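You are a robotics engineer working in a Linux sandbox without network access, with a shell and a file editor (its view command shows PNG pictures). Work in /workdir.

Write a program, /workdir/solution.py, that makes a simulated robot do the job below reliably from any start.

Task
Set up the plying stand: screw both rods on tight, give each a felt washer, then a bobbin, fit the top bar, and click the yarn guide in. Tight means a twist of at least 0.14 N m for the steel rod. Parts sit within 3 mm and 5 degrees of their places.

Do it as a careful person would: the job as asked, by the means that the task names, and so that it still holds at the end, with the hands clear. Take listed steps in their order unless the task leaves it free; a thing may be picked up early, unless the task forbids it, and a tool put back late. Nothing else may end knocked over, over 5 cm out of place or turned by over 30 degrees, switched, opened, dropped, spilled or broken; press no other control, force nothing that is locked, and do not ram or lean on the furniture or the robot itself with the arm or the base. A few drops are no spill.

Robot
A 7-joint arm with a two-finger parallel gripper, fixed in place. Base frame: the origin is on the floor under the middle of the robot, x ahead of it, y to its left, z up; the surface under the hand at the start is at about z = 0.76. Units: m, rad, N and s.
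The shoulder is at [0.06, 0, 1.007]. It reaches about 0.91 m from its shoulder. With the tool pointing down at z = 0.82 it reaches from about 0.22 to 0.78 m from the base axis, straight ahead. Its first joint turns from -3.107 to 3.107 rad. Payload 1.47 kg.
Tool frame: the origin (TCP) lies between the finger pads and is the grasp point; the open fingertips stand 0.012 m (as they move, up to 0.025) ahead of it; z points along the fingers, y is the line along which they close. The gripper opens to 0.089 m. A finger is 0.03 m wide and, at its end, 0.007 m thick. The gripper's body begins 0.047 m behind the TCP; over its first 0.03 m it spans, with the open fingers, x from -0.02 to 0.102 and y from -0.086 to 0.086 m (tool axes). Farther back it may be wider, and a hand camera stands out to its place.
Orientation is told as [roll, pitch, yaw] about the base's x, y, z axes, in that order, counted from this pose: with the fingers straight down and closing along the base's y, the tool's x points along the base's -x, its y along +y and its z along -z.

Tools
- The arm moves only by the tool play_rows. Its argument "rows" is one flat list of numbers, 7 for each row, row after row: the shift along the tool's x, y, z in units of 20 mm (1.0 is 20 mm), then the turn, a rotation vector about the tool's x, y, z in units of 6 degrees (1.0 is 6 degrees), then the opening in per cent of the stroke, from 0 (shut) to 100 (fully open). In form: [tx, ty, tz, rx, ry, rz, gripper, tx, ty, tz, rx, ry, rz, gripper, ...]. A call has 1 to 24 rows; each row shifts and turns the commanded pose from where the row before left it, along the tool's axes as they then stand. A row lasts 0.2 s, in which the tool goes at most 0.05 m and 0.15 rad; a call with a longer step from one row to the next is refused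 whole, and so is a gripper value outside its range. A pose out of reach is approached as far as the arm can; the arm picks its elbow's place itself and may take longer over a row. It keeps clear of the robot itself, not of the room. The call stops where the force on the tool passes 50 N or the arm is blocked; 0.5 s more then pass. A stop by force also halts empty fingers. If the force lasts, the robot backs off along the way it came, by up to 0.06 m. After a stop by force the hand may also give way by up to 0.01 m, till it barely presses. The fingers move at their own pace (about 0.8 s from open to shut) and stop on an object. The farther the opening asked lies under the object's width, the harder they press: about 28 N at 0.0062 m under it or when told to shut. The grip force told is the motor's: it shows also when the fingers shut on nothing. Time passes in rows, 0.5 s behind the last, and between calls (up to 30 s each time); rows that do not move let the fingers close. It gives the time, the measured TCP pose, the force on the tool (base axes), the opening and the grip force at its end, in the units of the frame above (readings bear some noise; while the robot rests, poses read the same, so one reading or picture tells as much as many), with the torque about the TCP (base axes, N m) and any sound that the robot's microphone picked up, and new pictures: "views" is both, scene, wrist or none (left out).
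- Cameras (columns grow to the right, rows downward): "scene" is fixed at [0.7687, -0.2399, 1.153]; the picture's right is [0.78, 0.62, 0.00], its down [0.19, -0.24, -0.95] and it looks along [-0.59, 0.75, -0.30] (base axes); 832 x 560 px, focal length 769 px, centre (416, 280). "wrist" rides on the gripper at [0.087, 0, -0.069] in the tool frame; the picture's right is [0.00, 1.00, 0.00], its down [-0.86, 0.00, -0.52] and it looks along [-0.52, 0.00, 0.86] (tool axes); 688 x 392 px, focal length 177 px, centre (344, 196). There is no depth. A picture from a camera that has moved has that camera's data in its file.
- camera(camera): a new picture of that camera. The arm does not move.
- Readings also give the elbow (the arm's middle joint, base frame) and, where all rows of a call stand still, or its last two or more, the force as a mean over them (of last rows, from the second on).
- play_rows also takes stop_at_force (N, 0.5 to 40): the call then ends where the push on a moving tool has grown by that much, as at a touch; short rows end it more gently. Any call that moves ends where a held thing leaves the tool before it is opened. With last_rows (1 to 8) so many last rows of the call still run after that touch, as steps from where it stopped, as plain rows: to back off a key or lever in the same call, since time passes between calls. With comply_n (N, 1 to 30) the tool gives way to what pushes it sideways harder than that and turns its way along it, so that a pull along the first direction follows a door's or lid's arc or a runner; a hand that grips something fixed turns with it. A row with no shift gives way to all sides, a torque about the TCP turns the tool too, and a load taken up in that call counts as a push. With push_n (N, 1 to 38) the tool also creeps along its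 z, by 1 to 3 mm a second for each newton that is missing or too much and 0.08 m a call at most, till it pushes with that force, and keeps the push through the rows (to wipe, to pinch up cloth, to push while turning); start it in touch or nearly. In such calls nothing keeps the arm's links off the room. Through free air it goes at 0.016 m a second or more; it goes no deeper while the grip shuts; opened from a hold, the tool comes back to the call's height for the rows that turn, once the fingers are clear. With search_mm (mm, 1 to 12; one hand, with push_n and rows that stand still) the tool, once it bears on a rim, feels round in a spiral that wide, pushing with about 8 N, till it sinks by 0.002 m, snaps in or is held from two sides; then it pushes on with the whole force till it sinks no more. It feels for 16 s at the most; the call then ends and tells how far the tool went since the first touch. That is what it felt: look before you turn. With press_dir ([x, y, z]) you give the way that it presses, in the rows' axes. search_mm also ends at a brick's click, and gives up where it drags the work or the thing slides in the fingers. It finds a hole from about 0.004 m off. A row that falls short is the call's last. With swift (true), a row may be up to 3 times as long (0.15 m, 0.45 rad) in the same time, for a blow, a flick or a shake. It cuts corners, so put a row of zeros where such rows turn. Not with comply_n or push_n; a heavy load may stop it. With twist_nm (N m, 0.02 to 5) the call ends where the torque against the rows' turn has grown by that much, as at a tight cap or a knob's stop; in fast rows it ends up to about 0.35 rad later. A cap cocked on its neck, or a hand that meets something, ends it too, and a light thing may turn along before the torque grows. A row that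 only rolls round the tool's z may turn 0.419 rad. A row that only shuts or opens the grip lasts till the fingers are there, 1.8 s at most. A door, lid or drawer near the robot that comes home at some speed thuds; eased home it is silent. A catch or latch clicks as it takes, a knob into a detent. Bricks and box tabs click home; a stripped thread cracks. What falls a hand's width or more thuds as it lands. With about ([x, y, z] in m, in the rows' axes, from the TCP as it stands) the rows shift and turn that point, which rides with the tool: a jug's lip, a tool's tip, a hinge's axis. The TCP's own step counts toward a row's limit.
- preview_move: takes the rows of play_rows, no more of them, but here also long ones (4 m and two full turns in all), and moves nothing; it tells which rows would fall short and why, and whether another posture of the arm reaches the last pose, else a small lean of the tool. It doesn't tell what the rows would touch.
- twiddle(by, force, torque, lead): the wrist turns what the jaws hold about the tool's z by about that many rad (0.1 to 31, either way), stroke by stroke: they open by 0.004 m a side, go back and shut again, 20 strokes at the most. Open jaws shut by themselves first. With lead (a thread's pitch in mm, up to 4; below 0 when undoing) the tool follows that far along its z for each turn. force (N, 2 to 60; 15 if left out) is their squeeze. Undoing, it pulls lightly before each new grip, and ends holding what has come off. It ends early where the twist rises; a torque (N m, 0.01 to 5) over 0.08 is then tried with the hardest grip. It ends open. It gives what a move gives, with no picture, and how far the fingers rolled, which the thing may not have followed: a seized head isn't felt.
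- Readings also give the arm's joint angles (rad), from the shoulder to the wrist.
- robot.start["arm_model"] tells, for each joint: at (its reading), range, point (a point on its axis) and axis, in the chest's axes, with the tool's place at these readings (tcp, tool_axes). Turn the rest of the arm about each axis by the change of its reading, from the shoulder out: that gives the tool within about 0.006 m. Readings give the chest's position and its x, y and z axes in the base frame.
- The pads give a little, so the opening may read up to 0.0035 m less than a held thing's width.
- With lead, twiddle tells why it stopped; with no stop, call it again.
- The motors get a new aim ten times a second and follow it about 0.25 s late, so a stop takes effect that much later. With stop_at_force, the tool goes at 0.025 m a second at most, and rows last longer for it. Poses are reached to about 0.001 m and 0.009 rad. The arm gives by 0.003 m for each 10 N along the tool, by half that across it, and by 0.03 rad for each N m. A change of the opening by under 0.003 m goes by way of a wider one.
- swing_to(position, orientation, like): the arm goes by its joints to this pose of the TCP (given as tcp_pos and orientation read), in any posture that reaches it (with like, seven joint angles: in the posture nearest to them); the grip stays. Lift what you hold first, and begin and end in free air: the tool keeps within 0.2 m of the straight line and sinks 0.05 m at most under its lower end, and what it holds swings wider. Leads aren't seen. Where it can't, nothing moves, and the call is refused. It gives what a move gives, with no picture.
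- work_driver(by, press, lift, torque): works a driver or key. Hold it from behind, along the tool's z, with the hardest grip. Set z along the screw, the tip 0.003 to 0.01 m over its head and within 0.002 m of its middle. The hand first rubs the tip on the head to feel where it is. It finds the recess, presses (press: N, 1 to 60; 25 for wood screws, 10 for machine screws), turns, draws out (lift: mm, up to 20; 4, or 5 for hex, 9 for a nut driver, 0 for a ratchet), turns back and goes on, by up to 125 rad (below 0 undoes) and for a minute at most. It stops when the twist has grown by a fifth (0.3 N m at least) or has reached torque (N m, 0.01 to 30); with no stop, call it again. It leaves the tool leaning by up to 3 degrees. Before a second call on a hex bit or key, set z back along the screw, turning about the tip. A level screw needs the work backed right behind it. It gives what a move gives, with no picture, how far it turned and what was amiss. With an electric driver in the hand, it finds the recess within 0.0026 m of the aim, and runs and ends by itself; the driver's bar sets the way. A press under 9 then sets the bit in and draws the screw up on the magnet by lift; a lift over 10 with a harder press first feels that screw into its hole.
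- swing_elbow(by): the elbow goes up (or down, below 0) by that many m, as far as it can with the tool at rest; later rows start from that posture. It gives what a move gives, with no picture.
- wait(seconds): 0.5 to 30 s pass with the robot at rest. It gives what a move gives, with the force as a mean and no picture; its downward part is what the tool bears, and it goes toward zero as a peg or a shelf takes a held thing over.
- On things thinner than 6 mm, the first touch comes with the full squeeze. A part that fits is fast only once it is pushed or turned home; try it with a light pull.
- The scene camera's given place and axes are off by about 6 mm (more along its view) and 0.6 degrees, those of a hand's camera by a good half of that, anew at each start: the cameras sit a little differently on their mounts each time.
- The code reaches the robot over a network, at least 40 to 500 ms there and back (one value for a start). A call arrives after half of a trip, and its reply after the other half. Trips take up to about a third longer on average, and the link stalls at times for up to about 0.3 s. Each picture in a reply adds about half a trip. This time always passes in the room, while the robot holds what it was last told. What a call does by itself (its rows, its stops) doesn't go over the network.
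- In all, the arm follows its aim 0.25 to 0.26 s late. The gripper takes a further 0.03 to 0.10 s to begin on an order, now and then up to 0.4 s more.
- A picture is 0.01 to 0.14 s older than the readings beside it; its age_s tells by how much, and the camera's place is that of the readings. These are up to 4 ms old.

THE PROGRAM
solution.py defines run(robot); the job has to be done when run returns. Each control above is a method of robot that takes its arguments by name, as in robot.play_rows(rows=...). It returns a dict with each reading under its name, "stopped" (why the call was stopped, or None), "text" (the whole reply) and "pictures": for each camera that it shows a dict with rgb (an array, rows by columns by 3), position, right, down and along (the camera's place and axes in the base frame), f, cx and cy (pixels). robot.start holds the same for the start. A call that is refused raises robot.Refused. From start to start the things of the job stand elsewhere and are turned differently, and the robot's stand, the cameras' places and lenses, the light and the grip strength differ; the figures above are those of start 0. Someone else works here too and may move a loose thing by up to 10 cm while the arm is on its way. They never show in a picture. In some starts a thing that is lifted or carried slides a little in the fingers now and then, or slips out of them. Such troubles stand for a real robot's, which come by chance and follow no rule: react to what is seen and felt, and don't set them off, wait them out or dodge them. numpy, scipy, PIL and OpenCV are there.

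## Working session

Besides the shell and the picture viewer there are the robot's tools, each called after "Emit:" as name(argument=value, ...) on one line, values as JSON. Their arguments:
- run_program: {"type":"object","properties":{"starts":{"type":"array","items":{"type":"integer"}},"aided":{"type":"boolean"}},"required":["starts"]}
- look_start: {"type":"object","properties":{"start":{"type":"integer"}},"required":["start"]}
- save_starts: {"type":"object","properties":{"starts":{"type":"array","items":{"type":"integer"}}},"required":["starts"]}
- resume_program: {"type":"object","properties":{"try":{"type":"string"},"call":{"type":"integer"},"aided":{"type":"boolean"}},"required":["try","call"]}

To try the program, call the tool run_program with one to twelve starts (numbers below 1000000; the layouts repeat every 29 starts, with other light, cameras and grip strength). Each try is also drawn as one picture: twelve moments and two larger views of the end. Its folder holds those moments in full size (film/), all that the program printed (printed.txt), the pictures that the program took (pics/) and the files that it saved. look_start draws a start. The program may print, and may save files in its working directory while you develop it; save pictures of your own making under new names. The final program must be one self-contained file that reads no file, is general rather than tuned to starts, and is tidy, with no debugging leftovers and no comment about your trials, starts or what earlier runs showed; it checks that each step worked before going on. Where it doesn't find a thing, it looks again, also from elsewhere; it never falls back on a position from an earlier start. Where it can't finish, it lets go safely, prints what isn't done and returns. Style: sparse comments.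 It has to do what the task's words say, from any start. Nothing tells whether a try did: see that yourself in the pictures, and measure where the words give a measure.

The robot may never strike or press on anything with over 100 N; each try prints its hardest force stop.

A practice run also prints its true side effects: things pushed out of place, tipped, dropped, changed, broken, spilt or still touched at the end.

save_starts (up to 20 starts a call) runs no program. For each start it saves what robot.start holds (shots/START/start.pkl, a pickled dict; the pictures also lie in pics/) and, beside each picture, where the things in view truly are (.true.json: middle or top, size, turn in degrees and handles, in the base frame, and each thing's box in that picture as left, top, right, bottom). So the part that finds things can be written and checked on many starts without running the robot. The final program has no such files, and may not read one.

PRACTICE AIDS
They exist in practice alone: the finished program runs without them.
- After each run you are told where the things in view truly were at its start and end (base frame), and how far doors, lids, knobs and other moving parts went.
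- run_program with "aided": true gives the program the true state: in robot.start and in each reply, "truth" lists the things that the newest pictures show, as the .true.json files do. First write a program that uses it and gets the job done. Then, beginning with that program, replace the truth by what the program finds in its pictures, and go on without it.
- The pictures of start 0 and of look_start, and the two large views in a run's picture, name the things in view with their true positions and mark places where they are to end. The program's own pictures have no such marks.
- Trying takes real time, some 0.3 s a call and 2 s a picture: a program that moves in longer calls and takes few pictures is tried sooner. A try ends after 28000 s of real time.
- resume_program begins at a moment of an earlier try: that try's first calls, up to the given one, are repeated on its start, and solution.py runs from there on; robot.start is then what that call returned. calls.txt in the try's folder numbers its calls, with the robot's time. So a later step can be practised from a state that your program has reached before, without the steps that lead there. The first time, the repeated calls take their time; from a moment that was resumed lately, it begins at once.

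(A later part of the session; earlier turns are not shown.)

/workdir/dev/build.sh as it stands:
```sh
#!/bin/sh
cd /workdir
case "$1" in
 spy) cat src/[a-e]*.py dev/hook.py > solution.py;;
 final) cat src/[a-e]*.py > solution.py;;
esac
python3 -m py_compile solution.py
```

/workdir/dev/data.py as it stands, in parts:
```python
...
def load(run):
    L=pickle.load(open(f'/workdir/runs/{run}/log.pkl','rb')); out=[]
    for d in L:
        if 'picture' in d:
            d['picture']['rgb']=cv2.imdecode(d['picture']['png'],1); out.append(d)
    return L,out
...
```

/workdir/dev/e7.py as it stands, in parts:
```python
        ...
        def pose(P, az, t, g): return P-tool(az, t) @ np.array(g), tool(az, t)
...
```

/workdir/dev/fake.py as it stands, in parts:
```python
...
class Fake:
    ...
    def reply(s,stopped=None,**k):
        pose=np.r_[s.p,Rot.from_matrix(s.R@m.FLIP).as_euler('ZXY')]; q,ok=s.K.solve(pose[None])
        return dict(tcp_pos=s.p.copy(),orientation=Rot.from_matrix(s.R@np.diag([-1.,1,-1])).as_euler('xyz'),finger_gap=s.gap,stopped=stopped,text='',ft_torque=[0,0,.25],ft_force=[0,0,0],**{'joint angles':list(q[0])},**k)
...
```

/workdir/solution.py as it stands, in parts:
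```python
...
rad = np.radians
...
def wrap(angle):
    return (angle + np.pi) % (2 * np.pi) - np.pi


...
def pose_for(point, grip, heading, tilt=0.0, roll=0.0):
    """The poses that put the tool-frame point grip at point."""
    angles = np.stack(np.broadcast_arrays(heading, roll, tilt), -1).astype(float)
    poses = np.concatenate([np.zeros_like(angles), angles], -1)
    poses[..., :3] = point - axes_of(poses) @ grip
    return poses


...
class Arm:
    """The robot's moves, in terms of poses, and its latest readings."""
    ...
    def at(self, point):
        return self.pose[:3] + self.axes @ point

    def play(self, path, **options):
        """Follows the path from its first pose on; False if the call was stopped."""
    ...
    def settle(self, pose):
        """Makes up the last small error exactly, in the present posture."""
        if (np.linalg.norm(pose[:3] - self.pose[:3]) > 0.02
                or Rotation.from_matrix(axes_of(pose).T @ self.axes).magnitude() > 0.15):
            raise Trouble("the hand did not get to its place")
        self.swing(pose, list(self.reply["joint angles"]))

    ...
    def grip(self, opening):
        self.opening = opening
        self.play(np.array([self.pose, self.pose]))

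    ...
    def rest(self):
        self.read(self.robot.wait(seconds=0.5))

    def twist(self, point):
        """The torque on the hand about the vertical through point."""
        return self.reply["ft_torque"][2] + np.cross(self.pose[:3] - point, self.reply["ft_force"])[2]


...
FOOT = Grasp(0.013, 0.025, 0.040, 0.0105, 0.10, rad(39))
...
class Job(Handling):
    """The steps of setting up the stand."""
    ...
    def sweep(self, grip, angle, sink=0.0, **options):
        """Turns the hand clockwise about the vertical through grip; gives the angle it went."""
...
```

View /workdir/runs/026_start206/film.png

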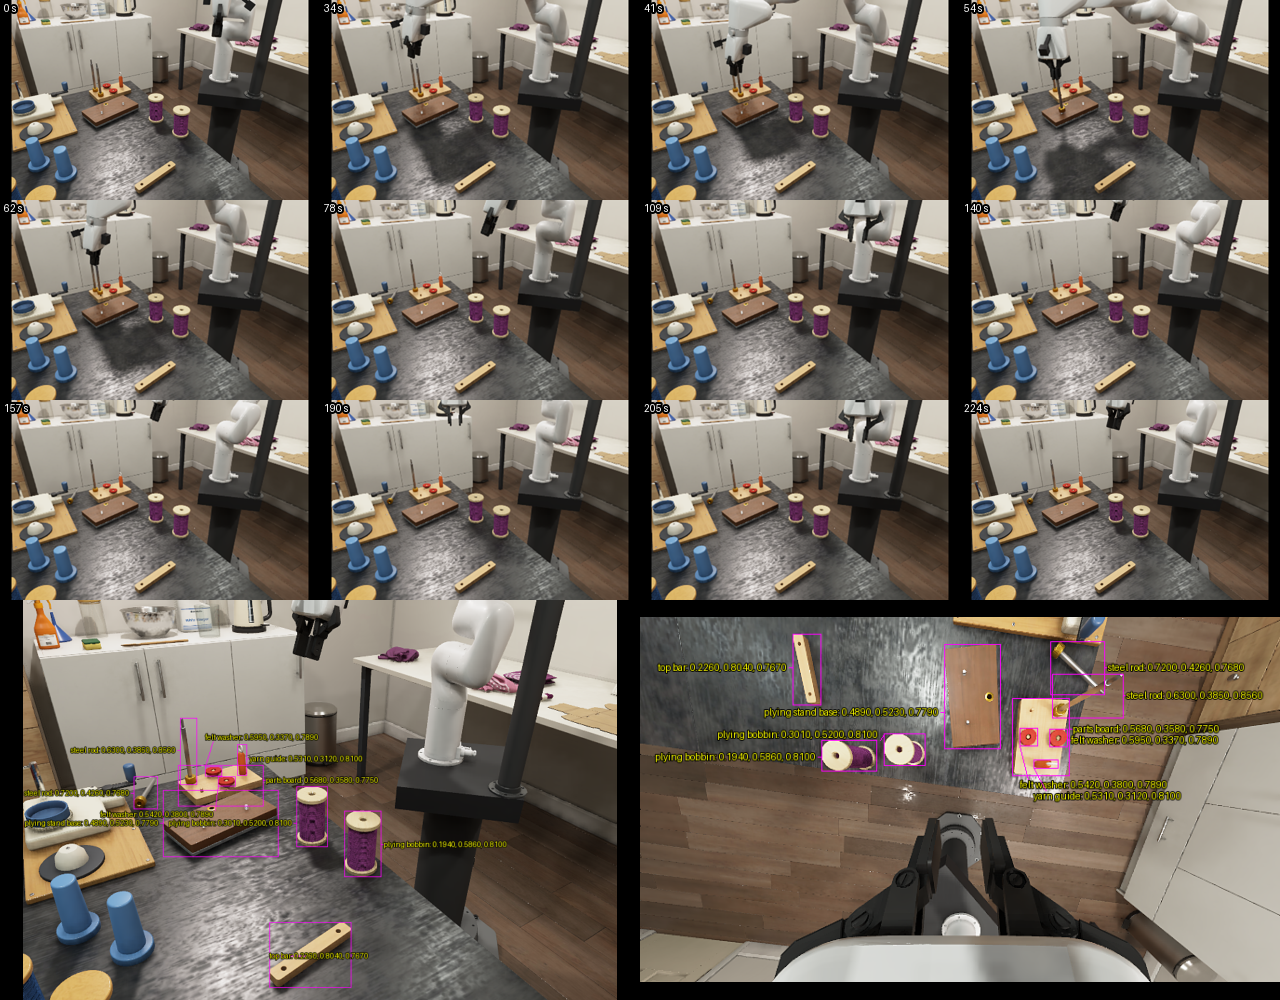

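```bash
cd /workdir; grep -l twiddle runs/*/solution.py | head; for f in $(grep -l twiddle runs/*/calls.txt | head -3); do echo $f; grep twiddle $f | head -5 | cut -c1-250; grep -i "twiddle\|rolled" $(dirname $f)/printed.txt | head -6 | cut -c1-400; done; python3 - <<'E'
import pickle,glob,collections
c=collections.Counter()
for d in sorted(glob.glob('/workdir/runs/0[12]*/log.pkl')):
    try: L=pickle.load(open(d,'rb'))
    except Exception: continue
    g=[e['gripper_force'] for e in L if 'gripper_force' in e and e.get('finger_gap',0)>.005 and e['gripper_force']>10]
    if g:
        import numpy as np
        c[d.split('start')[1].split('/')[0]]=round(float(np.median(g)))
print(sorted(collections.Counter(c.values()).items())); print({k:v for k,v in c.items() if v<24})
E
```

```text
runs/006_start0/solution.py
runs/007_start0/solution.py
runs/006_start0/calls.txt
23 65.4 s twiddle
25 93.8 s twiddle
27 122.3 s twiddle
29 150.6 s twiddle
60 258.4 s twiddle
23 twiddle t 65.4 [0.2605, 0.4464, 0.9338] [-0.005, -0.018, -2.527] F [0.2, 0.4, 0.5] [-0.02, -0.04, 0.0] gap 0.0159 0.1 q7 0.543 None ['mean force: [-0.33, 0.23, -0.04]', 'fingers rolled: 6.283', 'strokes: 3']
25 twiddle t 93.8 [0.2606, 0.4481, 0.9322] [0.002, -0.019, -2.534] F [0.3, 0.1, -0.7] [-0.02, 0.01, -0.01] gap 0.0159 0.1 q7 0.571 None ['mean force: [-0.03, 0.24, -0.09]', 'fingers rolled: 6.283', 'strokes: 4']
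27 twiddle t 122.3 [0.2598, 0.4476, 0.9312] [0.003, -0.023, -2.529] F [0.2, 0.4, 0.5] [-0.01, -0.04, -0.01] gap 0.0159 0.2 q7 0.574 None ['mean force: [-0.06, -0.16, 0.19]', 'fingers rolled: 6.283', 'strokes: 4']
29 twiddle t 150.6 [0.2604, 0.448, 0.9308] [0.016, -0.028, -2.534] F [-0.5, 0.6, 0.8] [0.02, 0.01, -0.01] gap 0.0159 0.0 q7 0.597 None ['mean force: [0.14, -0.11, -0.24]', 'fingers rolled: 6.283', 'strokes: 4']
60 twiddle t 258.4 [0.3371, 0.3838, 0.93] [-0.002, 0.016, 2.227] F [0.0, -0.8, 0.4] [0.01, -0.01, 0.02] gap 0.016 0.1 q7 1.901 None ['mean force: [-0.13, -0.13, -0.04]', 'fingers rolled: 12.008', 'strokes: 5']
62 twiddle t 306.3 [0.3366, 0.3842, 0.927] [0.009, 0.009, 2.791] F [-0.6, 0.3, 0.0] [0.0, -0.02, 0.02] gap 0.016 0.1 q7 1.335 None ['mean force: [-0.14, -0.06, 0.19]', 'fingers rolled: 12.008', 'strokes: 5']
runs/007_start0/calls.txt
23 65.5 s twiddle
25 94.1 s twiddle
27 122.5 s twiddle
29 150.7 s twiddle
60 259.3 s twiddle
6 twiddle t 364.3 [0.3366, 0.3825, 0.9232] [0.0, -0.004, 1.45] F [0.5, 0.0, 0.5] [0.0, 0.0, 0.04] gap 0.0172 0.2 q7 2.651 it turns too hard, or the strokes slip, at about 0.13 N m ['mean force: [0.27, -0.17, -0.01]', 'fingers rolled: 10.821', 'strokes: 5', 'stopped: it turns too hard, or the strokes slip, at about 0.13 N m']
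runs/008_start0/calls.txt
23 65.5 s twiddle
25 94.1 s twiddle
27 122.5 s twiddle
29 150.7 s twiddle
60 259.3 s twiddle
[(20, 2), (21, 3), (22, 2), (23, 3), (24, 4), (25, 2), (26, 4), (27, 9), (28, 71)]
{'34': 21, '37': 22, '38': 20, '58': 22, '62': 21, '173': 23, '188': 21, '205': 23, '210': 23, '211': 20}
```

```bash
cd /workdir; grep -n "tighten" runs/026_start211/trace.txt | sed -n "1,40p" | cut -c1-170; grep -c . runs/026_start211/calls.txt; sed -n "84,92p" runs/026_start211/calls.txt | cut -c1-200
```

```text
71:65 tighten>reach_round>travel t140 [0.322, 0.4227, 1.0076] [0.0, 0.005, 3.008] F [0.0, 0.0, -0.9] -0.01 gap 0.0303 q 0.36 1.847 1.173
72:66 tighten>reach_round>travel t146 [0.3142, 0.4234, 1.0077] [0.005, -0.606, -0.553] F [0.7, 0.4, 0.5] 0.0 gap 0.0404 q 0.63 1.81 -1.063
73:67 tighten>reach_round>travel t147 [0.3121, 0.4251, 0.9196] [0.002, -0.679, -0.208] F [-0.3, -0.5, -0.6] 0.0 gap 0.0404 q 0.628 2.136 -1.086
76:70 tighten>reach_round>look camera
80:73 tighten>reach_round>look camera
82:74 tighten>shut>grip t158 [0.3157, 0.424, 0.8205] [0.005, -0.677, -0.209] F [0.4, 2.1, -0.4] -0.04 gap 0.0248 q 0.562 2.162 -0.838
83:75 fit_rod>tighten>sweep t159 [0.3151, 0.4251, 0.8203] [-0.001, -0.679, -0.293] F [-1.4, 0.8, 1.4] 0.06 gap 0.0248 q 0.559 2.108 -0.805
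84:76 fit_rod>tighten>sweep t160 [0.3154, 0.4255, 0.8205] [-0.005, -0.679, -0.374] F [-0.8, -0.3, -0.1] 0.06 gap 0.0248 q 0.553 2.058 -0.773
85:77 fit_rod>tighten>sweep t160 [0.3159, 0.4262, 0.8206] [-0.007, -0.679, -0.461] F [-0.6, -0.1, 0.5] 0.19 gap 0.0248 q 0.546 2.0 -0.738
86:78 fit_rod>tighten>rest t162 [0.3159, 0.4262, 0.8206] [-0.007, -0.679, -0.462] F [-1.3, 0.3, 0.0] 0.09 gap 0.0248 q 0.546 1.998 -0.737
87:79 fit_rod>tighten>rest t163 [0.3159, 0.4262, 0.8206] [-0.007, -0.679, -0.462] F [-0.5, 0.2, 1.0] 0.1 gap 0.0248 q 0.546 1.998 -0.737
88:80 fit_rod>tighten>rest t164 [0.3159, 0.4262, 0.8206] [-0.007, -0.679, -0.462] F [-1.0, 0.0, 0.2] 0.09 gap 0.0248 q 0.546 1.998 -0.737
89:81 fit_rod>tighten>sweep t164 [0.3165, 0.4263, 0.8201] [-0.005, -0.682, -0.547] F [-0.3, 1.3, 0.2] 0.1 gap 0.0248 q 0.538 1.948 -0.698
90:82 fit_rod>tighten>sweep t165 [0.3167, 0.4268, 0.8202] [-0.007, -0.683, -0.634] F [-0.8, 0.5, -0.4] 0.16 gap 0.0248 q 0.527 1.888 -0.661
91:83 fit_rod>tighten>rest t166 [0.3168, 0.4268, 0.8202] [-0.007, -0.682, -0.635] F [-0.9, 0.1, 0.2] 0.08 gap 0.0248 q 0.527 1.887 -0.661
92:84 fit_rod>tighten>sweep t167 [0.3174, 0.427, 0.8205] [-0.003, -0.675, -0.73] F [0.0, -0.5, 0.9] 0.1 gap 0.0248 q 0.517 1.833 -0.621
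93:85 fit_rod>tighten>sweep t168 [0.3172, 0.428, 0.8204] [-0.007, -0.678, -0.815] F [-0.2, -0.7, 0.3] 0.02 gap 0.0248 q 0.506 1.768 -0.583
94:86 fit_rod>tighten>sweep t169 [0.3175, 0.4284, 0.8204] [0.0, -0.676, -0.899] F [0.8, 1.7, -0.2] 0.12 gap 0.0248 q 0.494 1.721 -0.543
95:87 fit_rod>tighten>sweep t170 [0.3185, 0.4281, 0.8207] [-0.005, -0.674, -0.986] F [-0.5, 0.4, -0.3] 0.18 gap 0.0248 q 0.482 1.662 -0.506
96:88 fit_rod>tighten>rest t170 [0.3185, 0.428, 0.8207] [-0.005, -0.674, -0.986] F [-1.5, 0.1, 1.0] 0.12 gap 0.0248 q 0.482 1.66 -0.504
97:89 fit_rod>tighten>rest t172 [0.3185, 0.428, 0.8207] [-0.005, -0.674, -0.986] F [-0.6, -0.7, -0.7] 0.12 gap 0.0248 q 0.482 1.66 -0.504
98:90 fit_rod>tighten>rest t173 [0.3185, 0.428, 0.8207] [-0.005, -0.674, -0.986] F [-1.3, -0.3, 0.6] 0.11 gap 0.0248 q 0.482 1.66 -0.504
99:91 fit_rod>tighten>rest t174 [0.3185, 0.428, 0.8207] [-0.005, -0.674, -0.986] F [-0.9, -0.9, 0.1] 0.09 gap 0.0248 q 0.482 1.66 -0.504
100:92 fit_rod>tighten>grip t175 [0.3185, 0.428, 0.8208] [0.002, -0.676, -0.995] F [0.0, 0.1, -0.3] 0.03 gap 0.0404 q 0.482 1.662 -0.499
101:93 fit_rod>tighten>sweep t177 [0.3151, 0.4232, 0.8198] [0.0, -0.674, -0.208] F [-0.2, 0.5, 0.1] 0.03 gap 0.0404 q 0.555 2.164 -0.843
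102:94 tighten>settle>swing t178 [0.3155, 0.4234, 0.82] [0.001, -0.672, -0.211] F [0.3, -0.2, 0.3] 0.0 gap 0.0404 q 0.555 2.162 -0.843
103:95 tighten>shut>grip t179 [0.3154, 0.4242, 0.82] [0.003, -0.672, -0.211] F [-0.2, 2.0, 0.2] 0.0 gap 0.0251 q 0.555 2.162 -0.841
104:96 fit_rod>tighten>sweep t180 [0.315, 0.425, 0.8203] [0.003, -0.672, -0.293] F [-0.4, 1.3, 0.8] 0.11 gap 0.0251 q 0.552 2.115 -0.808
105:97 fit_rod>tighten>sweep t180 [0.3154, 0.4255, 0.8204] [0.002, -0.674, -0.38] F [1.0, 3.1, -0.7] 0.09 gap 0.0251 q 0.546 2.063 -0.771
106:98 fit_rod>tighten>sweep t181 [0.316, 0.4256, 0.8203] [0.005, -0.672, -0.467] F [-0.2, 3.6, -0.3] 0.09 gap 0.0251 q 0.541 2.011 -0.735
107:99 fit_rod>tighten>sweep t182 [0.3163, 0.4261, 0.8204] [0.0, -0.674, -0.551] F [0.7, 1.8, 0.6] 0.16 gap 0.0251 q 0.532 1.953 -0.7
108:100 fit_rod>tighten>rest t183 [0.3163, 0.4261, 0.8204] [0.002, -0.674, -0.551] F [-0.1, 3.4, 1.1] 0.11 gap 0.0251 q 0.532 1.953 -0.698
109:101 fit_rod>tighten>sweep t184 [0.3174, 0.4261, 0.8204] [0.003, -0.672, -0.639] F [2.2, 4.5, -0.4] 0.22 gap 0.0251 q 0.522 1.902 -0.661
110:102 fit_rod>tighten>rest t185 [0.3174, 0.4261, 0.8204] [0.003, -0.672, -0.639] F [1.7, 4.9, -0.5] 0.2 gap 0.0251 q 0.522 1.902 -0.661
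111:103 fit_rod>tighten>rest t186 [0.3174, 0.4261, 0.8204] [0.004, -0.672, -0.641] F [2.6, 4.6, -0.1] 0.14 gap 0.0251 q 0.522 1.901 -0.66
112:104 fit_rod>tighten>rest t187 [0.3174, 0.4261, 0.8204] [0.004, -0.672, -0.641] F [1.2, 3.9, -0.4] 0.1 gap 0.0251 q 0.522 1.901 -0.66
113:105 fit_rod>tighten>rest t188 [0.3174, 0.4261, 0.8204] [0.004, -0.672, -0.641] F [2.5, 4.5, -0.8] 0.17 gap 0.0251 q 0.522 1.901 -0.66
114:106 fit_rod>tighten>sweep t189 [0.3173, 0.4267, 0.8205] [0.004, -0.672, -0.73] F [-1.2, 3.9, 0.5] 0.14 gap 0.0251 q 0.513 1.843 -0.621
115:107 fit_rod>tighten>rest t190 [0.3172, 0.4267, 0.8205] [0.004, -0.672, -0.73] F [-0.8, 3.1, -0.6] 0.09 gap 0.0251 q 0.513 1.843 -0.621
116:108 fit_rod>tighten>sweep t190 [0.3175, 0.4272, 0.8205] [0.002, -0.675, -0.82] F [2.0, 3.1, -0.3] 0.08 gap 0.0251 q 0.499 1.778 -0.578
689
84 167.1 s play_rows
85 167.8 s play_rows
86 168.6 s play_rows
87 169.5 s play_rows
88 170.5 s wait
89 171.6 s wait
90 172.6 s wait
91 173.7 s wait
92 174.8 s play_rows
```

```bash
cd /workdir; for r in 007 008 009; do echo == $r; cut -c1-210 runs/${r}_start0/printed.txt | head -48; done; grep -n "twiddle" runs/007_start0/solution.py | cut -c1-200
```

```text
== 007
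1 travel t 317.6 [0.3375, 0.3841, 1.0014] [0.003, 0.005, -0.382] F [-0.4, -0.1, 0.5] [-0.02, 0.02, 0.0] gap 0.0309 0.0 q7 -1.822 None []
2 travel t 319.7 [0.3375, 0.3857, 1.0012] [0.0, -0.002, 0.41] F [0.4, -1.0, 0.6] [-0.02, 0.01, -0.02] gap 0.0309 0.1 q7 -2.606 None []
3 go t 320.9 [0.3368, 0.386, 0.9268] [0.0, -0.002, 0.408] F [-0.8, 1.4, 0.2] [-0.03, -0.01, 0.02] gap 0.0309 0.1 q7 -2.573 None []
4 fine t 322.0 [0.338, 0.3833, 0.9243] [0.0, -0.002, 0.4] F [-0.1, 0.3, 0.3] [0.0, 0.0, 0.02] gap 0.0309 0.1 q7 -2.569 None []
5 fine t 323.1 [0.3369, 0.3842, 0.9255] [0.0, -0.002, 0.409] F [0.9, -0.3, 0.1] [-0.03, 0.0, 0.0] gap 0.0309 0.1 q7 -2.576 None []
6 twiddle t 364.3 [0.3366, 0.3825, 0.9232] [0.0, -0.004, 1.45] F [0.5, 0.0, 0.5] [0.0, 0.0, 0.04] gap 0.0172 0.2 q7 2.651 it turns too hard, or the strokes slip, at about 0.13 N m ['mean force: [0.27, -0.17, -0
       plying stand base [0.308, 0.427, 0.779] 141.0 0 [0.76, 0.798]
       steel rod [0.259, 0.446, 0.87] 39.0 0 [0.792, 0.948]
       steel rod [0.337, 0.383, 0.867] -66.0 0 [0.789, 0.945]
8 grip t 366.2 [0.3366, 0.3825, 0.9232] [0.0, -0.004, 1.45] F [0.3, -0.3, 0.5] [-0.02, 0.0, -0.01] gap 0.0099 27.8 q7 2.651 None ['mean force: [-0.18, -0.06, 0.13]']
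9 roll t 367.6 [0.3366, 0.3826, 0.9232] [0.0, -0.003, 1.422] F [-1.0, 0.9, 0.1] [0.04, 0.0, 0.08] gap 0.0099 28.1 q7 2.679 None ['mean force: [0.08, 0.25, 0.31]']
10 roll t 369.0 [0.3365, 0.3825, 0.9231] [0.0, -0.003, 1.386] F [0.1, -0.1, 0.6] [-0.03, -0.01, 0.09] gap 0.0099 27.7 q7 2.717 None ['mean force: [-0.12, -0.47, 0.14]']
11 roll t 370.4 [0.3366, 0.3826, 0.9231] [0.0, -0.003, 1.356] F [0.6, -0.7, -1.0] [0.02, 0.06, 0.07] gap 0.0099 28.1 q7 2.745 None ['mean force: [-0.26, 0.21, 0.19]']
12 roll t 371.8 [0.3365, 0.3826, 0.9231] [0.0, -0.004, 1.328] F [-0.5, 0.4, 1.2] [0.02, 0.02, 0.03] gap 0.0099 28.2 q7 2.775 None ['mean force: [0.02, -0.27, 0.2]']
13 roll t 373.2 [0.3365, 0.3827, 0.9232] [0.0, -0.003, 1.293] F [0.1, -0.3, -1.7] [-0.01, 0.02, 0.11] gap 0.0099 27.7 q7 2.81 None ['mean force: [-0.11, 0.03, -0.27]']
       plying stand base [0.308, 0.427, 0.779] 141.0 0 [0.76, 0.798]
       steel rod [0.259, 0.446, 0.87] 39.0 0 [0.792, 0.948]
       steel rod [0.337, 0.383, 0.867] -66.0 0 [0.789, 0.945]
15 grip t 374.9 [0.3365, 0.3827, 0.9231] [0.0, -0.003, 1.293] F [0.7, 0.1, -0.6] [0.0, 0.0, 0.01] gap 0.031 0.1 q7 2.81 None ['mean force: [0.32, 0.15, 0.18]']
16 go t 376.1 [0.3358, 0.3831, 1.0002] [0.0, -0.005, 1.293] F [-0.2, -0.6, 0.4] [-0.07, -0.03, 0.02] gap 0.031 0.1 q7 2.791 None []
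17 travel t 381.8 [0.293, 0.4208, 1.0004] [-0.003, -0.005, -1.789] F [-0.2, -0.8, -0.3] [0.03, 0.02, 0.02] gap 0.031 0.0 q7 -0.281 None []
18 travel t 386.2 [0.2606, 0.4475, 1.0003] [0.0, -0.002, 0.613] F [-1.0, 0.0, 0.1] [0.01, -0.01, 0.0] gap 0.031 0.0 q7 -2.581 None []
19 go t 387.4 [0.2571, 0.4485, 0.9267] [0.0, -0.002, 0.609] F [0.3, -0.8, 0.0] [0.01, -0.02, 0.02] gap 0.031 0.1 q7 -2.538 None []
20 fine t 388.4 [0.2602, 0.4474, 0.9264] [0.0, -0.002, 0.609] F [-0.6, -0.6, -0.1] [-0.02, -0.02, 0.02] gap 0.031 0.1 q7 -2.545 None []
21 grip t 389.9 [0.2608, 0.4471, 0.9264] [0.0, -0.002, 0.609] F [0.7, 0.6, -0.9] [0.03, 0.02, -0.04] gap 0.0101 28.1 q7 -2.546 None ['mean force: [-0.16, 0.34, -0.03]']
22 roll t 395.5 [0.2589, 0.4479, 0.9253] [0.007, -0.002, 1.66] F [-4.8, 1.1, -0.6] [0.04, 0.01, 0.01] gap 0.0101 27.8 q7 2.655 None []
       plying stand base [0.308, 0.427, 0.779] 141.0 0 [0.76, 0.798]
       steel rod [0.259, 0.446, 0.869] 99.0 0 [0.791, 0.947]
       steel rod [0.337, 0.383, 0.867] -66.0 0 [0.789, 0.945]
23 grip t 397.2 [0.2589, 0.448, 0.9254] [0.005, -0.002, 1.658] F [-0.8, 0.3, 0.2] [-0.01, 0.01, -0.02] gap 0.0189 0.0 q7 2.658 None ['mean force: [-0.1, 0.18, -0.33]']
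24 back t 400.7 [0.2629, 0.4465, 0.9248] [0.001, 0.0, 0.609] F [0.4, 0.2, -0.5] [-0.01, -0.01, 0.01] gap 0.0189 0.0 q7 -2.541 None []
25 grip t 402.1 [0.2619, 0.4476, 0.9249] [0.003, 0.0, 0.607] F [-0.6, 2.0, -0.3] [0.05, 0.02, 0.02] gap 0.0101 28.2 q7 -2.538 None ['mean force: [-0.43, 1.91, -0.08]']
26 roll t 407.7 [0.259, 0.4491, 0.9238] [0.005, -0.004, 1.66] F [-4.1, 4.9, 0.0] [0.16, 0.09, -0.01] gap 0.0098 28.3 q7 2.662 None []
       plying stand base [0.308, 0.427, 0.779] 141.0 0 [0.76, 0.798]
       steel rod [0.259, 0.446, 0.868] 163.0 0 [0.79, 0.946]
       steel rod [0.337, 0.383, 0.867] -66.0 0 [0.789, 0.945]
27 grip t 409.5 [0.2589, 0.4492, 0.9238] [0.003, -0.004, 1.658] F [0.6, 0.8, 0.8] [0.01, -0.01, -0.01] gap 0.0193 0.1 q7 2.665 None ['mean force: [-0.29, -0.17, 0.13]']
28 back t 412.9 [0.2627, 0.4459, 0.9233] [0.0, 0.002, 0.613] F [-0.2, -0.3, 0.0] [0.01, -0.02, 0.04] gap 0.0193 0.1 q7 -2.532 None []
29 grip t 414.4 [0.2616, 0.4476, 0.9231] [0.002, 0.002, 0.611] F [0.0, 3.2, 0.1] [0.03, 0.0, -0.07] gap 0.0103 28.1 q7 -2.527 None ['mean force: [-0.89, 2.21, -0.13]']
30 roll t 420.4 [0.2591, 0.4466, 0.9221] [0.004, 0.0, 1.995] F [0.1, -0.2, 0.2] [0.0, -0.01, -0.04] gap 0.0103 28.3 q7 2.334 stopped in row 20: the torque grew by the amount asked; the commanded pose is now the
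       plying stand base [0.308, 0.427, 0.779] 141.0 0 [0.76, 0.798]
       steel rod [0.259, 0.446, 0.867] -84.0 0 [0.789, 0.945]
       steel rod [0.337, 0.383, 0.867] -66.0 0 [0.789, 0.945]
31 roll t 422.0 [0.259, 0.4465, 0.9221] [0.001, 0.0, 1.965] F [-0.6, -0.2, 0.4] [0.01, 0.0, 0.09] gap 0.0103 28.4 q7 2.363 None ['mean force: [-0.22, -0.25, 0.05]']
32 roll t 423.4 [0.2591, 0.4464, 0.9221] [0.002, 0.0, 1.923] F [-1.1, 0.7, 1.1] [0.0, 0.01, 0.07] gap 0.0103 27.8 q7 2.403 None ['mean force: [0.16, -0.67, -0.03]']
33 roll t 424.9 [0.2591, 0.4462, 0.9221] [0.002, 0.0, 1.882] F [-0.1, -0.2, 0.3] [-0.01, -0.02, 0.09] gap 0.0103 28.3 q7 2.445 None ['mean force: [-0.21, -0.94, -0.17]']
34 roll t 426.4 [0.2592, 0.4465, 0.9221] [0.002, 0.002, 1.84] F [-1.9, -2.4, 0.8] [-0.04, 0.01, 0.07] gap 0.0103 27.7 q7 2.489 None ['mean force: [-1.39, -2.06, 0.71]']
35 roll t 427.8 [0.2592, 0.4463, 0.9221] [0.002, 0.002, 1.794] F [-0.1, -0.7, 0.3] [-0.02, -0.02, 0.06] gap 0.0103 27.7 q7 2.534 None ['mean force: [-0.32, -0.67, -0.38]']
== 008
1 travel t 438.3 [0.3423, 0.3791, 1.0014] [-0.002, -0.7, 2.962] F [-0.4, -0.1, 0.5] [-0.02, 0.02, 0.0] gap 0.0399 0.0 q7 0.817 None []
2 go t 439.9 [0.3427, 0.3805, 0.8414] [0.0, -0.702, 2.962] F [-0.9, 0.6, -0.1] [0.0, -0.03, 0.04] gap 0.0399 0.1 q7 0.665 None []
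3 go t 441.8 [0.3427, 0.3806, 0.8198] [0.0, -0.7, 2.96] F [1.2, -0.2, -0.3] [-0.01, 0.02, 0.02] gap 0.0399 0.1 q7 0.648 None []
4 fine t 442.8 [0.3432, 0.3811, 0.8198] [0.0, -0.7, 2.969] F [0.3, 0.3, 0.1] [0.0, 0.02, -0.02] gap 0.0399 0.2 q7 0.646 None []
5 grip t 444.2 [0.3434, 0.3815, 0.82] [-0.002, -0.7, 2.969] F [-0.6, 2.0, -0.5] [0.0, -0.01, -0.05] gap 0.0248 27.9 q7 0.646 None ['mean force: [0.26, 1.04, 0.31]']
       plying stand base [0.308, 0.427, 0.779] 141.0 0 [0.76, 0.798]
       steel rod [0.259, 0.446, 0.867] -84.0 0 [0.789, 0.945]
       steel rod [0.337, 0.383, 0.867] -66.0 0 [0.789, 0.945]
6 turn t 445.7 [0.3434, 0.3813, 0.82] [0.0, -0.7, 2.944] F [0.9, 2.1, -0.6] [0.01, 0.0, 0.11] gap 0.0248 28.5 q7 0.654 None []
   twist [0.125 0.075 0.059 0.054] 0.07825
10 turn t 450.8 [0.3433, 0.3811, 0.82] [0.0, -0.7, 2.908] F [-0.2, 1.1, 0.0] [0.01, 0.02, 0.16] gap 0.0248 28.2 q7 0.668 None []
   twist [0.167 0.116 0.064 0.079] 0.10650000000000001
       plying stand base [0.308, 0.427, 0.779] 141.0 0 [0.76, 0.798]
       steel rod [0.259, 0.446, 0.867] -84.0 0 [0.789, 0.945]
       steel rod [0.337, 0.383, 0.867] -69.0 0 [0.789, 0.945]
15 turn t 456.2 [0.3433, 0.3808, 0.82] [-0.002, -0.7, 2.871] F [-0.2, 1.3, -0.6] [0.0, -0.03, 0.09] gap 0.0248 28.2 q7 0.681 None []
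   twist [0.098 0.092 0.077 0.086] 0.08825
19 turn t 461.1 [0.3432, 0.3806, 0.82] [-0.002, -0.7, 2.84] F [-0.9, -0.5, 2.2] [0.0, 0.04, 0.14] gap 0.0248 27.8 q7 0.691 None []
   twist [0.135 0.174 0.152 0.148] 0.15225
       plying stand base [0.308, 0.427, 0.779] 141.0 0 [0.76, 0.798]
       steel rod [0.259, 0.446, 0.867] -84.0 0 [0.789, 0.945]
       steel rod [0.337, 0.383, 0.867] -73.0 0 [0.789, 0.945]
24 turn t 466.5 [0.3433, 0.3805, 0.82] [-0.002, -0.7, 2.803] F [0.0, 0.0, 0.3] [-0.01, 0.0, 0.2] gap 0.0248 28.2 q7 0.703 None []
   twist [0.2   0.169 0.189 0.164] 0.18050000000000002
28 turn t 471.6 [0.3432, 0.3802, 0.8199] [-0.003, -0.702, 2.772] F [-0.3, 2.5, 0.1] [-0.02, 0.0, 0.23] gap 0.0248 27.7 q7 0.712 None []
   twist [0.246 0.193 0.179 0.207] 0.20625
       plying stand base [0.308, 0.427, 0.779] 141.0 0 [0.76, 0.798]
       steel rod [0.259, 0.446, 0.867] -84.0 0 [0.789, 0.945]
       steel rod [0.337, 0.383, 0.867] -77.0 0 [0.789, 0.945]
33 turn t 477.1 [0.3431, 0.38, 0.82] [-0.004, -0.698, 2.739] F [-0.3, 2.4, 0.3] [0.1, 0.01, 0.21] gap 0.0248 27.5 q7 0.726 None []
   twist [0.225 0.185 0.149 0.125] 0.171
37 turn t 482.2 [0.3432, 0.3799, 0.8199] [-0.005, -0.7, 2.705] F [-0.4, 3.2, 0.3] [0.0, 0.06, 0.19] gap 0.0248 27.2 q7 0.735 None []
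   twist [0.21  0.275 0.203 0.247] 0.23374999999999999
       plying stand base [0.308, 0.427, 0.779] 141.0 0 [0.76, 0.798]
       steel rod [0.259, 0.446, 0.867] -84.0 0 [0.789, 0.945]
       steel rod [0.337, 0.383, 0.867] -79.0 0 [0.789, 0.945]
42 turn t 487.6 [0.3432, 0.3796, 0.8198] [-0.007, -0.702, 2.672] F [-0.5, 2.8, 0.9] [0.07, 0.01, 0.24] gap 0.0248 28.0 q7 0.742 None []
   twist [0.257 0.235 0.224 0.164] 0.22
46 turn t 492.6 [0.343, 0.3794, 0.8198] [-0.007, -0.7, 2.637] F [0.1, 3.5, 0.4] [0.05, 0.04, 0.2] gap 0.0248 27.9 q7 0.754 None []
   twist [0.222 0.075 0.133 0.157] 0.14675
       plying stand base [0.308, 0.427, 0.779] 141.0 0 [0.76, 0.798]
       steel rod [0.259, 0.446, 0.867] -84.0 0 [0.789, 0.945]
       steel rod [0.337, 0.383, 0.867] -83.0 0 [0.789, 0.945]
51 turn t 498.0 [0.3428, 0.3788, 0.8198] [-0.004, -0.695, 2.597] F [-0.1, 0.4, 0.1] [0.09, 0.01, 0.23] gap 0.0248 28.0 q7 0.771 None []
   twist [0.232 0.218 0.2   0.189] 0.20975
55 turn t 502.9 [0.3425, 0.3787, 0.8198] [0.0, -0.696, 2.562] F [-0.4, 1.7, -1.2] [0.15, -0.05, 0.24] gap 0.0248 28.5 q7 0.782 None []
   twist [0.248 0.297 0.23  0.281] 0.264
       plying stand base [0.308, 0.427, 0.779] 141.0 0 [0.76, 0.798]
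== 009
1 go t 436.5 [0.2613, 0.4474, 1.0308] [0.007, 0.002, 1.642] F [-0.4, -0.1, 0.5] [-0.02, 0.02, 0.0] gap 0.0511 0.0 q7 2.655 None []
2 travel t 439.9 [0.5572, 0.3066, 1.0302] [-0.004, -0.695, 2.063] F [-1.0, 0.6, -0.4] [0.01, -0.02, 0.04] gap 0.0511 0.1 q7 1.246 None []
3 go t 441.7 [0.5551, 0.3077, 0.8371] [0.002, -0.698, 2.054] F [1.3, -0.2, -0.1] [-0.02, 0.02, 0.03] gap 0.0511 0.1 q7 0.988 None []
5 go t 445.1 [0.5573, 0.3054, 0.8083] [0.002, -0.696, 2.054] F [-1.3, 0.2, -0.1] [0.0, -0.04, 0.01] gap 0.0511 0.1 q7 0.942 None []
6 fine t 446.1 [0.5572, 0.307, 0.8079] [0.002, -0.696, 2.063] F [1.3, -0.5, 0.3] [0.0, 0.01, 0.03] gap 0.0511 0.0 q7 0.942 None []
7 grip t 448.0 [0.5572, 0.3069, 0.808] [0.002, -0.696, 2.063] F [0.0, 0.5, 1.1] [0.0, 0.04, 0.0] gap 0.0377 27.1 q7 0.942 None ['mean force: [-0.15, 0.0, -0.03]']
       felt washer [0.522, 0.374, 0.789] -62.0 0 [0.786, 0.792]
       felt washer [0.554, 0.313, 0.789] -62.0 1 [0.786, 0.792]
8 go t 450.1 [0.5577, 0.3064, 0.838] [0.002, -0.697, 2.061] F [-0.2, 0.2, 0.5] [0.0, -0.04, 0.03] gap 0.0377 27.7 q7 0.981 None []
9 wait t 451.9 [0.5574, 0.3067, 0.8378] [0.002, -0.696, 2.063] F [0.3, 0.3, 0.4] [0.02, -0.01, -0.03] gap 0.0377 27.7 q7 0.979 None ['mean force: [-0.08, 0.06, 0.03]']
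10 go t 453.9 [0.5576, 0.3053, 1.0308] [-0.002, -0.702, 2.063] F [-0.1, 0.6, -0.5] [-0.06, -0.04, 0.01] gap 0.0377 27.9 q7 1.241 None []
       felt washer [0.522, 0.374, 0.789] -62.0 0 [0.786, 0.792]
       felt washer [0.554, 0.312, 1.012] -62.0 1 [1.009, 1.015]
11 go t 455.2 [0.5577, 0.3054, 1.0305] [0.0, -0.702, 2.063] F [1.2, 0.2, -0.3] [-0.01, 0.02, 0.0] gap 0.0377 27.8 q7 1.241 None ['mean force: [0.15, 0.25, 0.14]']
12 travel t 457.4 [0.3433, 0.3797, 1.0307] [-0.006, -0.697, 2.967] F [-0.7, -0.3, 0.6] [0.04, -0.02, 0.03] gap 0.0377 27.7 q7 0.86 None []
13 go t 458.7 [0.3444, 0.3819, 0.9751] [-0.007, -0.698, 2.967] F [1.0, -0.6, 0.1] [-0.01, -0.03, 0.02] gap 0.0377 26.6 q7 0.803 None []
14 fine t 459.7 [0.3431, 0.381, 0.9733] [-0.005, -0.698, 2.967] F [0.3, -0.1, 0.8] [0.0, -0.03, -0.01] gap 0.0377 28.1 q7 0.801 None []
       felt washer [0.522, 0.374, 0.789] -62.0 0 [0.786, 0.792]
       felt washer [0.336, 0.382, 0.955] -10.0 1 [0.951, 0.958]
17 go t 463.2 [0.3428, 0.3808, 0.9449] [-0.007, -0.698, 2.967] F [1.6, 1.6, -1.3] [0.04, -0.04, -0.02] gap 0.0377 27.3 q7 0.773 stopped in row 9: the force on the tool changed by as much as was asked; the comma
       felt washer [0.522, 0.374, 0.789] -62.0 0 [0.786, 0.792]
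       felt washer [0.336, 0.382, 0.926] -10.0 1 [0.923, 0.929]
18 go t 465.5 [0.3429, 0.3807, 0.9294] [-0.005, -0.698, 2.967] F [1.0, 1.2, -1.4] [0.0, -0.04, -0.03] gap 0.0377 27.6 q7 0.759 stopped in row 6: the force on the tool changed by as much as was asked; the comman
       plying stand base [0.308, 0.427, 0.779] 141.0 0 [0.76, 0.798]
       felt washer [0.522, 0.374, 0.789] -62.0 0 [0.786, 0.792]
       felt washer [0.336, 0.382, 0.91] -10.0 1 [0.907, 0.914]
19 go t 467.8 [0.3427, 0.381, 0.899] [-0.006, -0.7, 2.967] F [0.4, 0.6, 0.2] [-0.01, 0.01, 0.01] gap 0.0377 27.7 q7 0.731 None []
       plying stand base [0.308, 0.427, 0.779] 141.0 0 [0.76, 0.798]
       felt washer [0.522, 0.374, 0.789] -62.0 0 [0.786, 0.792]
       felt washer [0.336, 0.382, 0.88] -10.0 1 [0.877, 0.883]
20 go t 469.7 [0.3424, 0.3807, 0.8879] [-0.009, -0.696, 2.967] F [3.1, 4.2, -1.4] [0.06, -0.03, -0.04] gap 0.0377 27.1 q7 0.721 stopped in row 5: the force on the tool changed by as much as was asked; the comma
       plying stand base [0.308, 0.427, 0.779] 141.0 0 [0.76, 0.798]
       felt washer [0.522, 0.374, 0.789] -62.0 0 [0.786, 0.792]
       felt washer [0.336, 0.382, 0.869] -10.0 0 [0.866, 0.872]
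21 go t 471.2 [0.3424, 0.3808, 0.8847] [-0.005, -0.698, 2.967] F [0.7, 1.7, -0.8] [0.0, -0.03, -0.02] gap 0.0377 27.8 q7 0.719 stopped in row 3: the force on the tool changed by as much as was asked; the comman
       plying stand base [0.308, 0.427, 0.779] 141.0 0 [0.76, 0.798]
       felt washer [0.522, 0.374, 0.789] -62.0 0 [0.786, 0.792]
       felt washer [0.336, 0.382, 0.866] -10.0 1 [0.863, 0.869]
22 grip t 472.5 [0.3416, 0.3804, 0.8853] [-0.005, -0.698, 2.967] F [-0.3, 0.8, -0.1] [0.01, 0.02, 0.02] gap 0.0518 0.0 q7 0.717 None ['mean force: [0.11, 0.22, -0.08]']
       plying stand base [0.308, 0.427, 0.779] 141.0 0 [0.76, 0.798]
       felt washer [0.522, 0.374, 0.789] -62.0 0 [0.786, 0.792]
       felt washer [0.337, 0.382, 0.808] 4.0 0 [0.805, 0.811]
23 go t 474.4 [0.3439, 0.3816, 1.0325] [0.0, -0.698, 2.967] F [0.6, 0.8, 0.5] [-0.03, -0.01, 0.02] gap 0.0518 0.1 q7 0.871 None []
24 travel t 476.5 [0.3934, 0.3791, 1.0295] [0.0, -0.702, -2.667] F [0.3, -0.3, -0.3] [0.0, 0.0, -0.02] gap 0.0518 0.2 q7 0.473 None ['out of reach, approached as far as the arm can: row 6 (row 6: the arm is str
25 go t 479.2 [0.3909, 0.3788, 0.8377] [0.002, -0.702, -2.667] F [-0.3, 0.7, 0.8] [0.02, 0.05, -0.01] gap 0.0518 0.0 q7 0.386 None []
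27 go t 482.0 [0.3928, 0.3785, 0.816] [0.0, -0.704, -2.667] F [0.6, 0.8, 1.8] [0.01, 0.01, 0.0] gap 0.0518 0.0 q7 0.377 stopped in row 7: the force on the tool changed by as much as was asked; the commanded pos
28 fine t 484.8 [0.4936, 0.3796, 0.8104] [0.003, -0.7, -1.4] F [-0.8, 0.3, 0.0] [-0.02, 0.0, 0.0] gap 0.0518 0.0 q7 -0.602 None []
29 fine t 486.1 [0.5134, 0.3815, 0.8086] [0.0, -0.702, -1.145] F [0.3, 1.1, 0.7] [-0.03, 0.01, 0.0] gap 0.0518 0.1 q7 -0.744 None []
65:        a.call('twiddle', by=25, force=25, torque=0.2, lead=1.25); a.snap('scene'); a.tr('rod', 'base')
```

```bash
cd /workdir; cat > dev/x_tight.py <<'E'

def run(robot):
    import pickle
    L = pickle.load(open('/workdir/runs/026_start211/log.pkl', 'rb'))
    robot.start.setdefault('arm_model', L[0]['arm_model']); robot.start.setdefault('chest position', L[0]['chest position'])
    job = Job.__new__(Job); job.arm = arm = Arm(robot); arm.opening = 0
    start, point = arm.pose, arm.at(FOOT.point)
    def truth():
        T = robot.camera(camera='wrist')['truth']
        r = min((t for t in T if t['name'] == 'steel rod'), key=lambda t: np.linalg.norm(np.subtract(t['centre'], point)[:2]))
        return r['yaw'] - [t for t in T if t['name'] == 'plying stand base'][0]['yaw']
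    def stroke(limit, step, total=45):
        s = arm.pose; share = np.linspace(0, 1, 1+int(total/step))
        path = pose_for(np.tile(arm.at(FOOT.point), (len(share), 1)), FOOT.point, s[3]-rad(total)*share, s[5], s[4])
        arm.play(path, twist_nm=limit); stop = arm.reply['stopped']; tw = [arm.twist(point)]; F = [arm.reply['ft_force']]
        for _ in range(3): arm.rest(); tw.append(arm.twist(point)); F.append(arm.reply['ft_force'])
        print('limit', limit, 'step', step, 'went %.1f' % np.degrees(wrap(s[3]-arm.pose[3])), 'STOP' if stop else '-', np.round(tw, 2), 'F', np.mean(F, 0).round(1), 'lever %.3f' % np.cross(arm.pose[:3]-point, np.mean(F, 0))[2], 'yaw', truth(), 'g', arm.reply['gripper_force'], flush=True)
        arm.grip(FOOT.opening); job.sweep(FOOT.point, wrap(arm.pose[3]-start[3])); arm.settle(start); arm.grip(0)
    print('yaw', truth())
    for limit, step in PLAN: stroke(limit, step)
PLAN = [(.08, 2), (.10, 2), (.12, 2), (.14, 2), (.16, 2), (.16, 2), (.18, 2), (.18, 2), (.20, 2), (.2, 5), (.2, 5), (.22, 7.4), (.22, 7.4), (.25, 7.4), (.25, 7.4), (.14, 2), (.16, 2), (.18, 2)]
E
dev/build.sh final; cat dev/x_tight.py >> solution.py; sed -n "74,77p" runs/026_start211/calls.txt
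```

```text
74 158.2 s play_rows
75 159.0 s play_rows
76 159.8 s play_rows
77 160.5 s play_rows
```

Emit:
resume_program(try="026_start211", call=74, aided=true)

```text
start 211: the program ran to its end; ended at 365 s after 163 calls; force stops 0; side effects: ply rod2 is still touched; picture: runs/027_start211/film.png
truly, at the start (base frame, m): plying stand base middle [0.349, 0.378, 0.779], turned -42.0 degrees; felt washer middle [0.48, 0.259, 0.789], turned -64.0 degrees; plying bobbin middle [0.243, 0.326, 0.81], turned 36.0 degrees; felt washer middle [0.51, 0.197, 0.789], turned -64.0 degrees; plying bobbin middle [0.402, 0.533, 0.81], turned -26.0 degrees; top bar middle [0.102, 0.548, 0.767], turned -166.0 degrees; steel rod middle [0.536, 0.282, 0.856], turned -64.0 degrees; steel rod middle [0.562, 0.228, 0.856], turned -64.0 degrees; yarn guide middle [0.441, 0.202, 0.81], turned -64.0 degrees; parts board middle [0.495, 0.228, 0.775], turned -64.0 degrees; ball winder crank middle [0.657, 0.347, 0.823], turned to 0.0 degrees (shut 0.0, open 360.0)
truly, at the end (base frame, m): plying stand base middle [0.348, 0.378, 0.779], turned -41.0 degrees; felt washer middle [0.48, 0.259, 0.789], turned -64.0 degrees; plying bobbin middle [0.243, 0.326, 0.81], turned 36.0 degrees; felt washer middle [0.51, 0.197, 0.789], turned -64.0 degrees; plying bobbin middle [0.402, 0.533, 0.81], turned -26.0 degrees; top bar middle [0.102, 0.548, 0.767], turned -166.0 degrees; steel rod middle [0.536, 0.281, 0.856], turned -64.0 degrees; steel rod middle [0.321, 0.423, 0.867], turned 1.0 degrees; yarn guide middle [0.441, 0.202, 0.81], turned -64.0 degrees; parts board middle [0.495, 0.228, 0.775], turned -64.0 degrees; ball winder core middle [0.403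, 0.714, 0.807], turned -45.0 degrees; ball winder core middle [0.502, 0.7, 0.807], turned -45.0 degrees; ball winder crank middle [0.657, 0.347, 0.823], turned to 0.0 degrees (shut 0.0, open 360.0); ball winder chuck middle [0.713, 0.504, 0.811], turned to 0.0 degrees (shut 0.0, open 360.0); empty spool middle [0.346, 0.856, 0.811], turned -45.0 degrees
truly, parts that move: ball winder crank turns from 0 (shut) to 360 (open) degrees: 0 at the start, 0 to 0 on the way, 0 at the end; ball winder chuck turns from 0 (shut) to 360 (open) degrees: 0 at the start, 0 to 0 on the way, 0 at the end; ball winder guide arm turns from 0 (shut) to 75 (open) degrees: 0 at the start, 0 to 0 on the way, 0 at the end
yaw 59.0
limit 0.08 step 2 went 4.1 STOP [-0.07 -0.06 -0.04 -0.04] F [-0.   0.5  0.1] lever -0.003 yaw 57.0 g 19.2
limit 0.1 step 2 went 5.5 STOP [-0.11 -0.1  -0.1  -0.14] F [-0.2  0.2 -0. ] lever -0.001 yaw 56.0 g 20.2
limit 0.12 step 2 went 12.4 STOP [-0.1  -0.08 -0.1  -0.08] F [0.4 0.  0. ] lever -0.001 yaw 51.0 g 19.6
limit 0.14 step 2 went 12.2 STOP [-0.15 -0.08 -0.05 -0.05] F [0.6 0.4 0.1] lever -0.005 yaw 50.0 g 20.3
limit 0.16 step 2 went 16.5 STOP [-0.1  -0.05 -0.03 -0.09] F [-0.2  0.4  0. ] lever -0.002 yaw 49.0 g 19.8
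limit 0.16 step 2 went 17.8 STOP [-0.03 -0.05 -0.03 -0.05] F [ 0.3 -0.3  0.3] lever 0.001 yaw 49.0 g 20.0
limit 0.18 step 2 went 44.5 - [0.16 0.16 0.17 0.12] F [-2.8 -4.1  0.1] lever 0.035 yaw 48.0 g 19.8
limit 0.18 step 2 went 18.4 STOP [-0.03 -0.05 -0.06 -0.02] F [-0.   0.7  0.1] lever -0.004 yaw 48.0 g 19.3
limit 0.2 step 2 went 44.5 - [0.17 0.13 0.13 0.13] F [-3.3 -4.4 -0.4] lever 0.037 yaw 47.0 g 19.2
limit 0.2 step 5 went 45.2 - [0.16 0.07 0.04 0.07] F [-0.   0.1  0.2] lever -0.000 yaw 46.0 g 19.9
limit 0.2 step 5 went 44.6 - [0.12 0.15 0.14 0.15] F [-1.5 -2.   1.2] lever 0.016 yaw 45.0 g 19.9
limit 0.22 step 7.4 went 44.7 - [0.15 0.14 0.11 0.11] F [ 0.2 -2.7  0.8] lever 0.010 yaw 44.0 g 19.9
limit 0.22 step 7.4 went 44.8 - [0.14 0.06 0.06 0.08] F [-0.1 -2.4  1.3] lever 0.009 yaw 43.0 g 19.8
limit 0.25 step 7.4 went 44.5 - [0.12 0.09 0.1  0.07] F [ 0.1 -0.   0.4] lever -0.000 yaw 43.0 g 19.8
limit 0.25 step 7.4 went 45.0 - [ 0.09  0.02  0.   -0.02] F [ 0.2 -0.2  0.1] lever -0.000 yaw 42.0 g 20.4
limit 0.14 step 2 went 0.8 STOP [-0.04 -0.04 -0.02  0.  ] F [-0.2  0.3 -0.1] lever -0.002 yaw 42.0 g 19.5
limit 0.16 step 2 went 25.7 STOP [-0.04 -0.03 -0.06 -0.03] F [-0.2  0.2  0. ] lever -0.000 yaw 42.0 g 20.0
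limit 0.18 step 2 went 45.2 - [0.14 0.1  0.11 0.09] F [ 0.8 -1.1  0.9] lever 0.001 yaw 42.0 g 20.3
```

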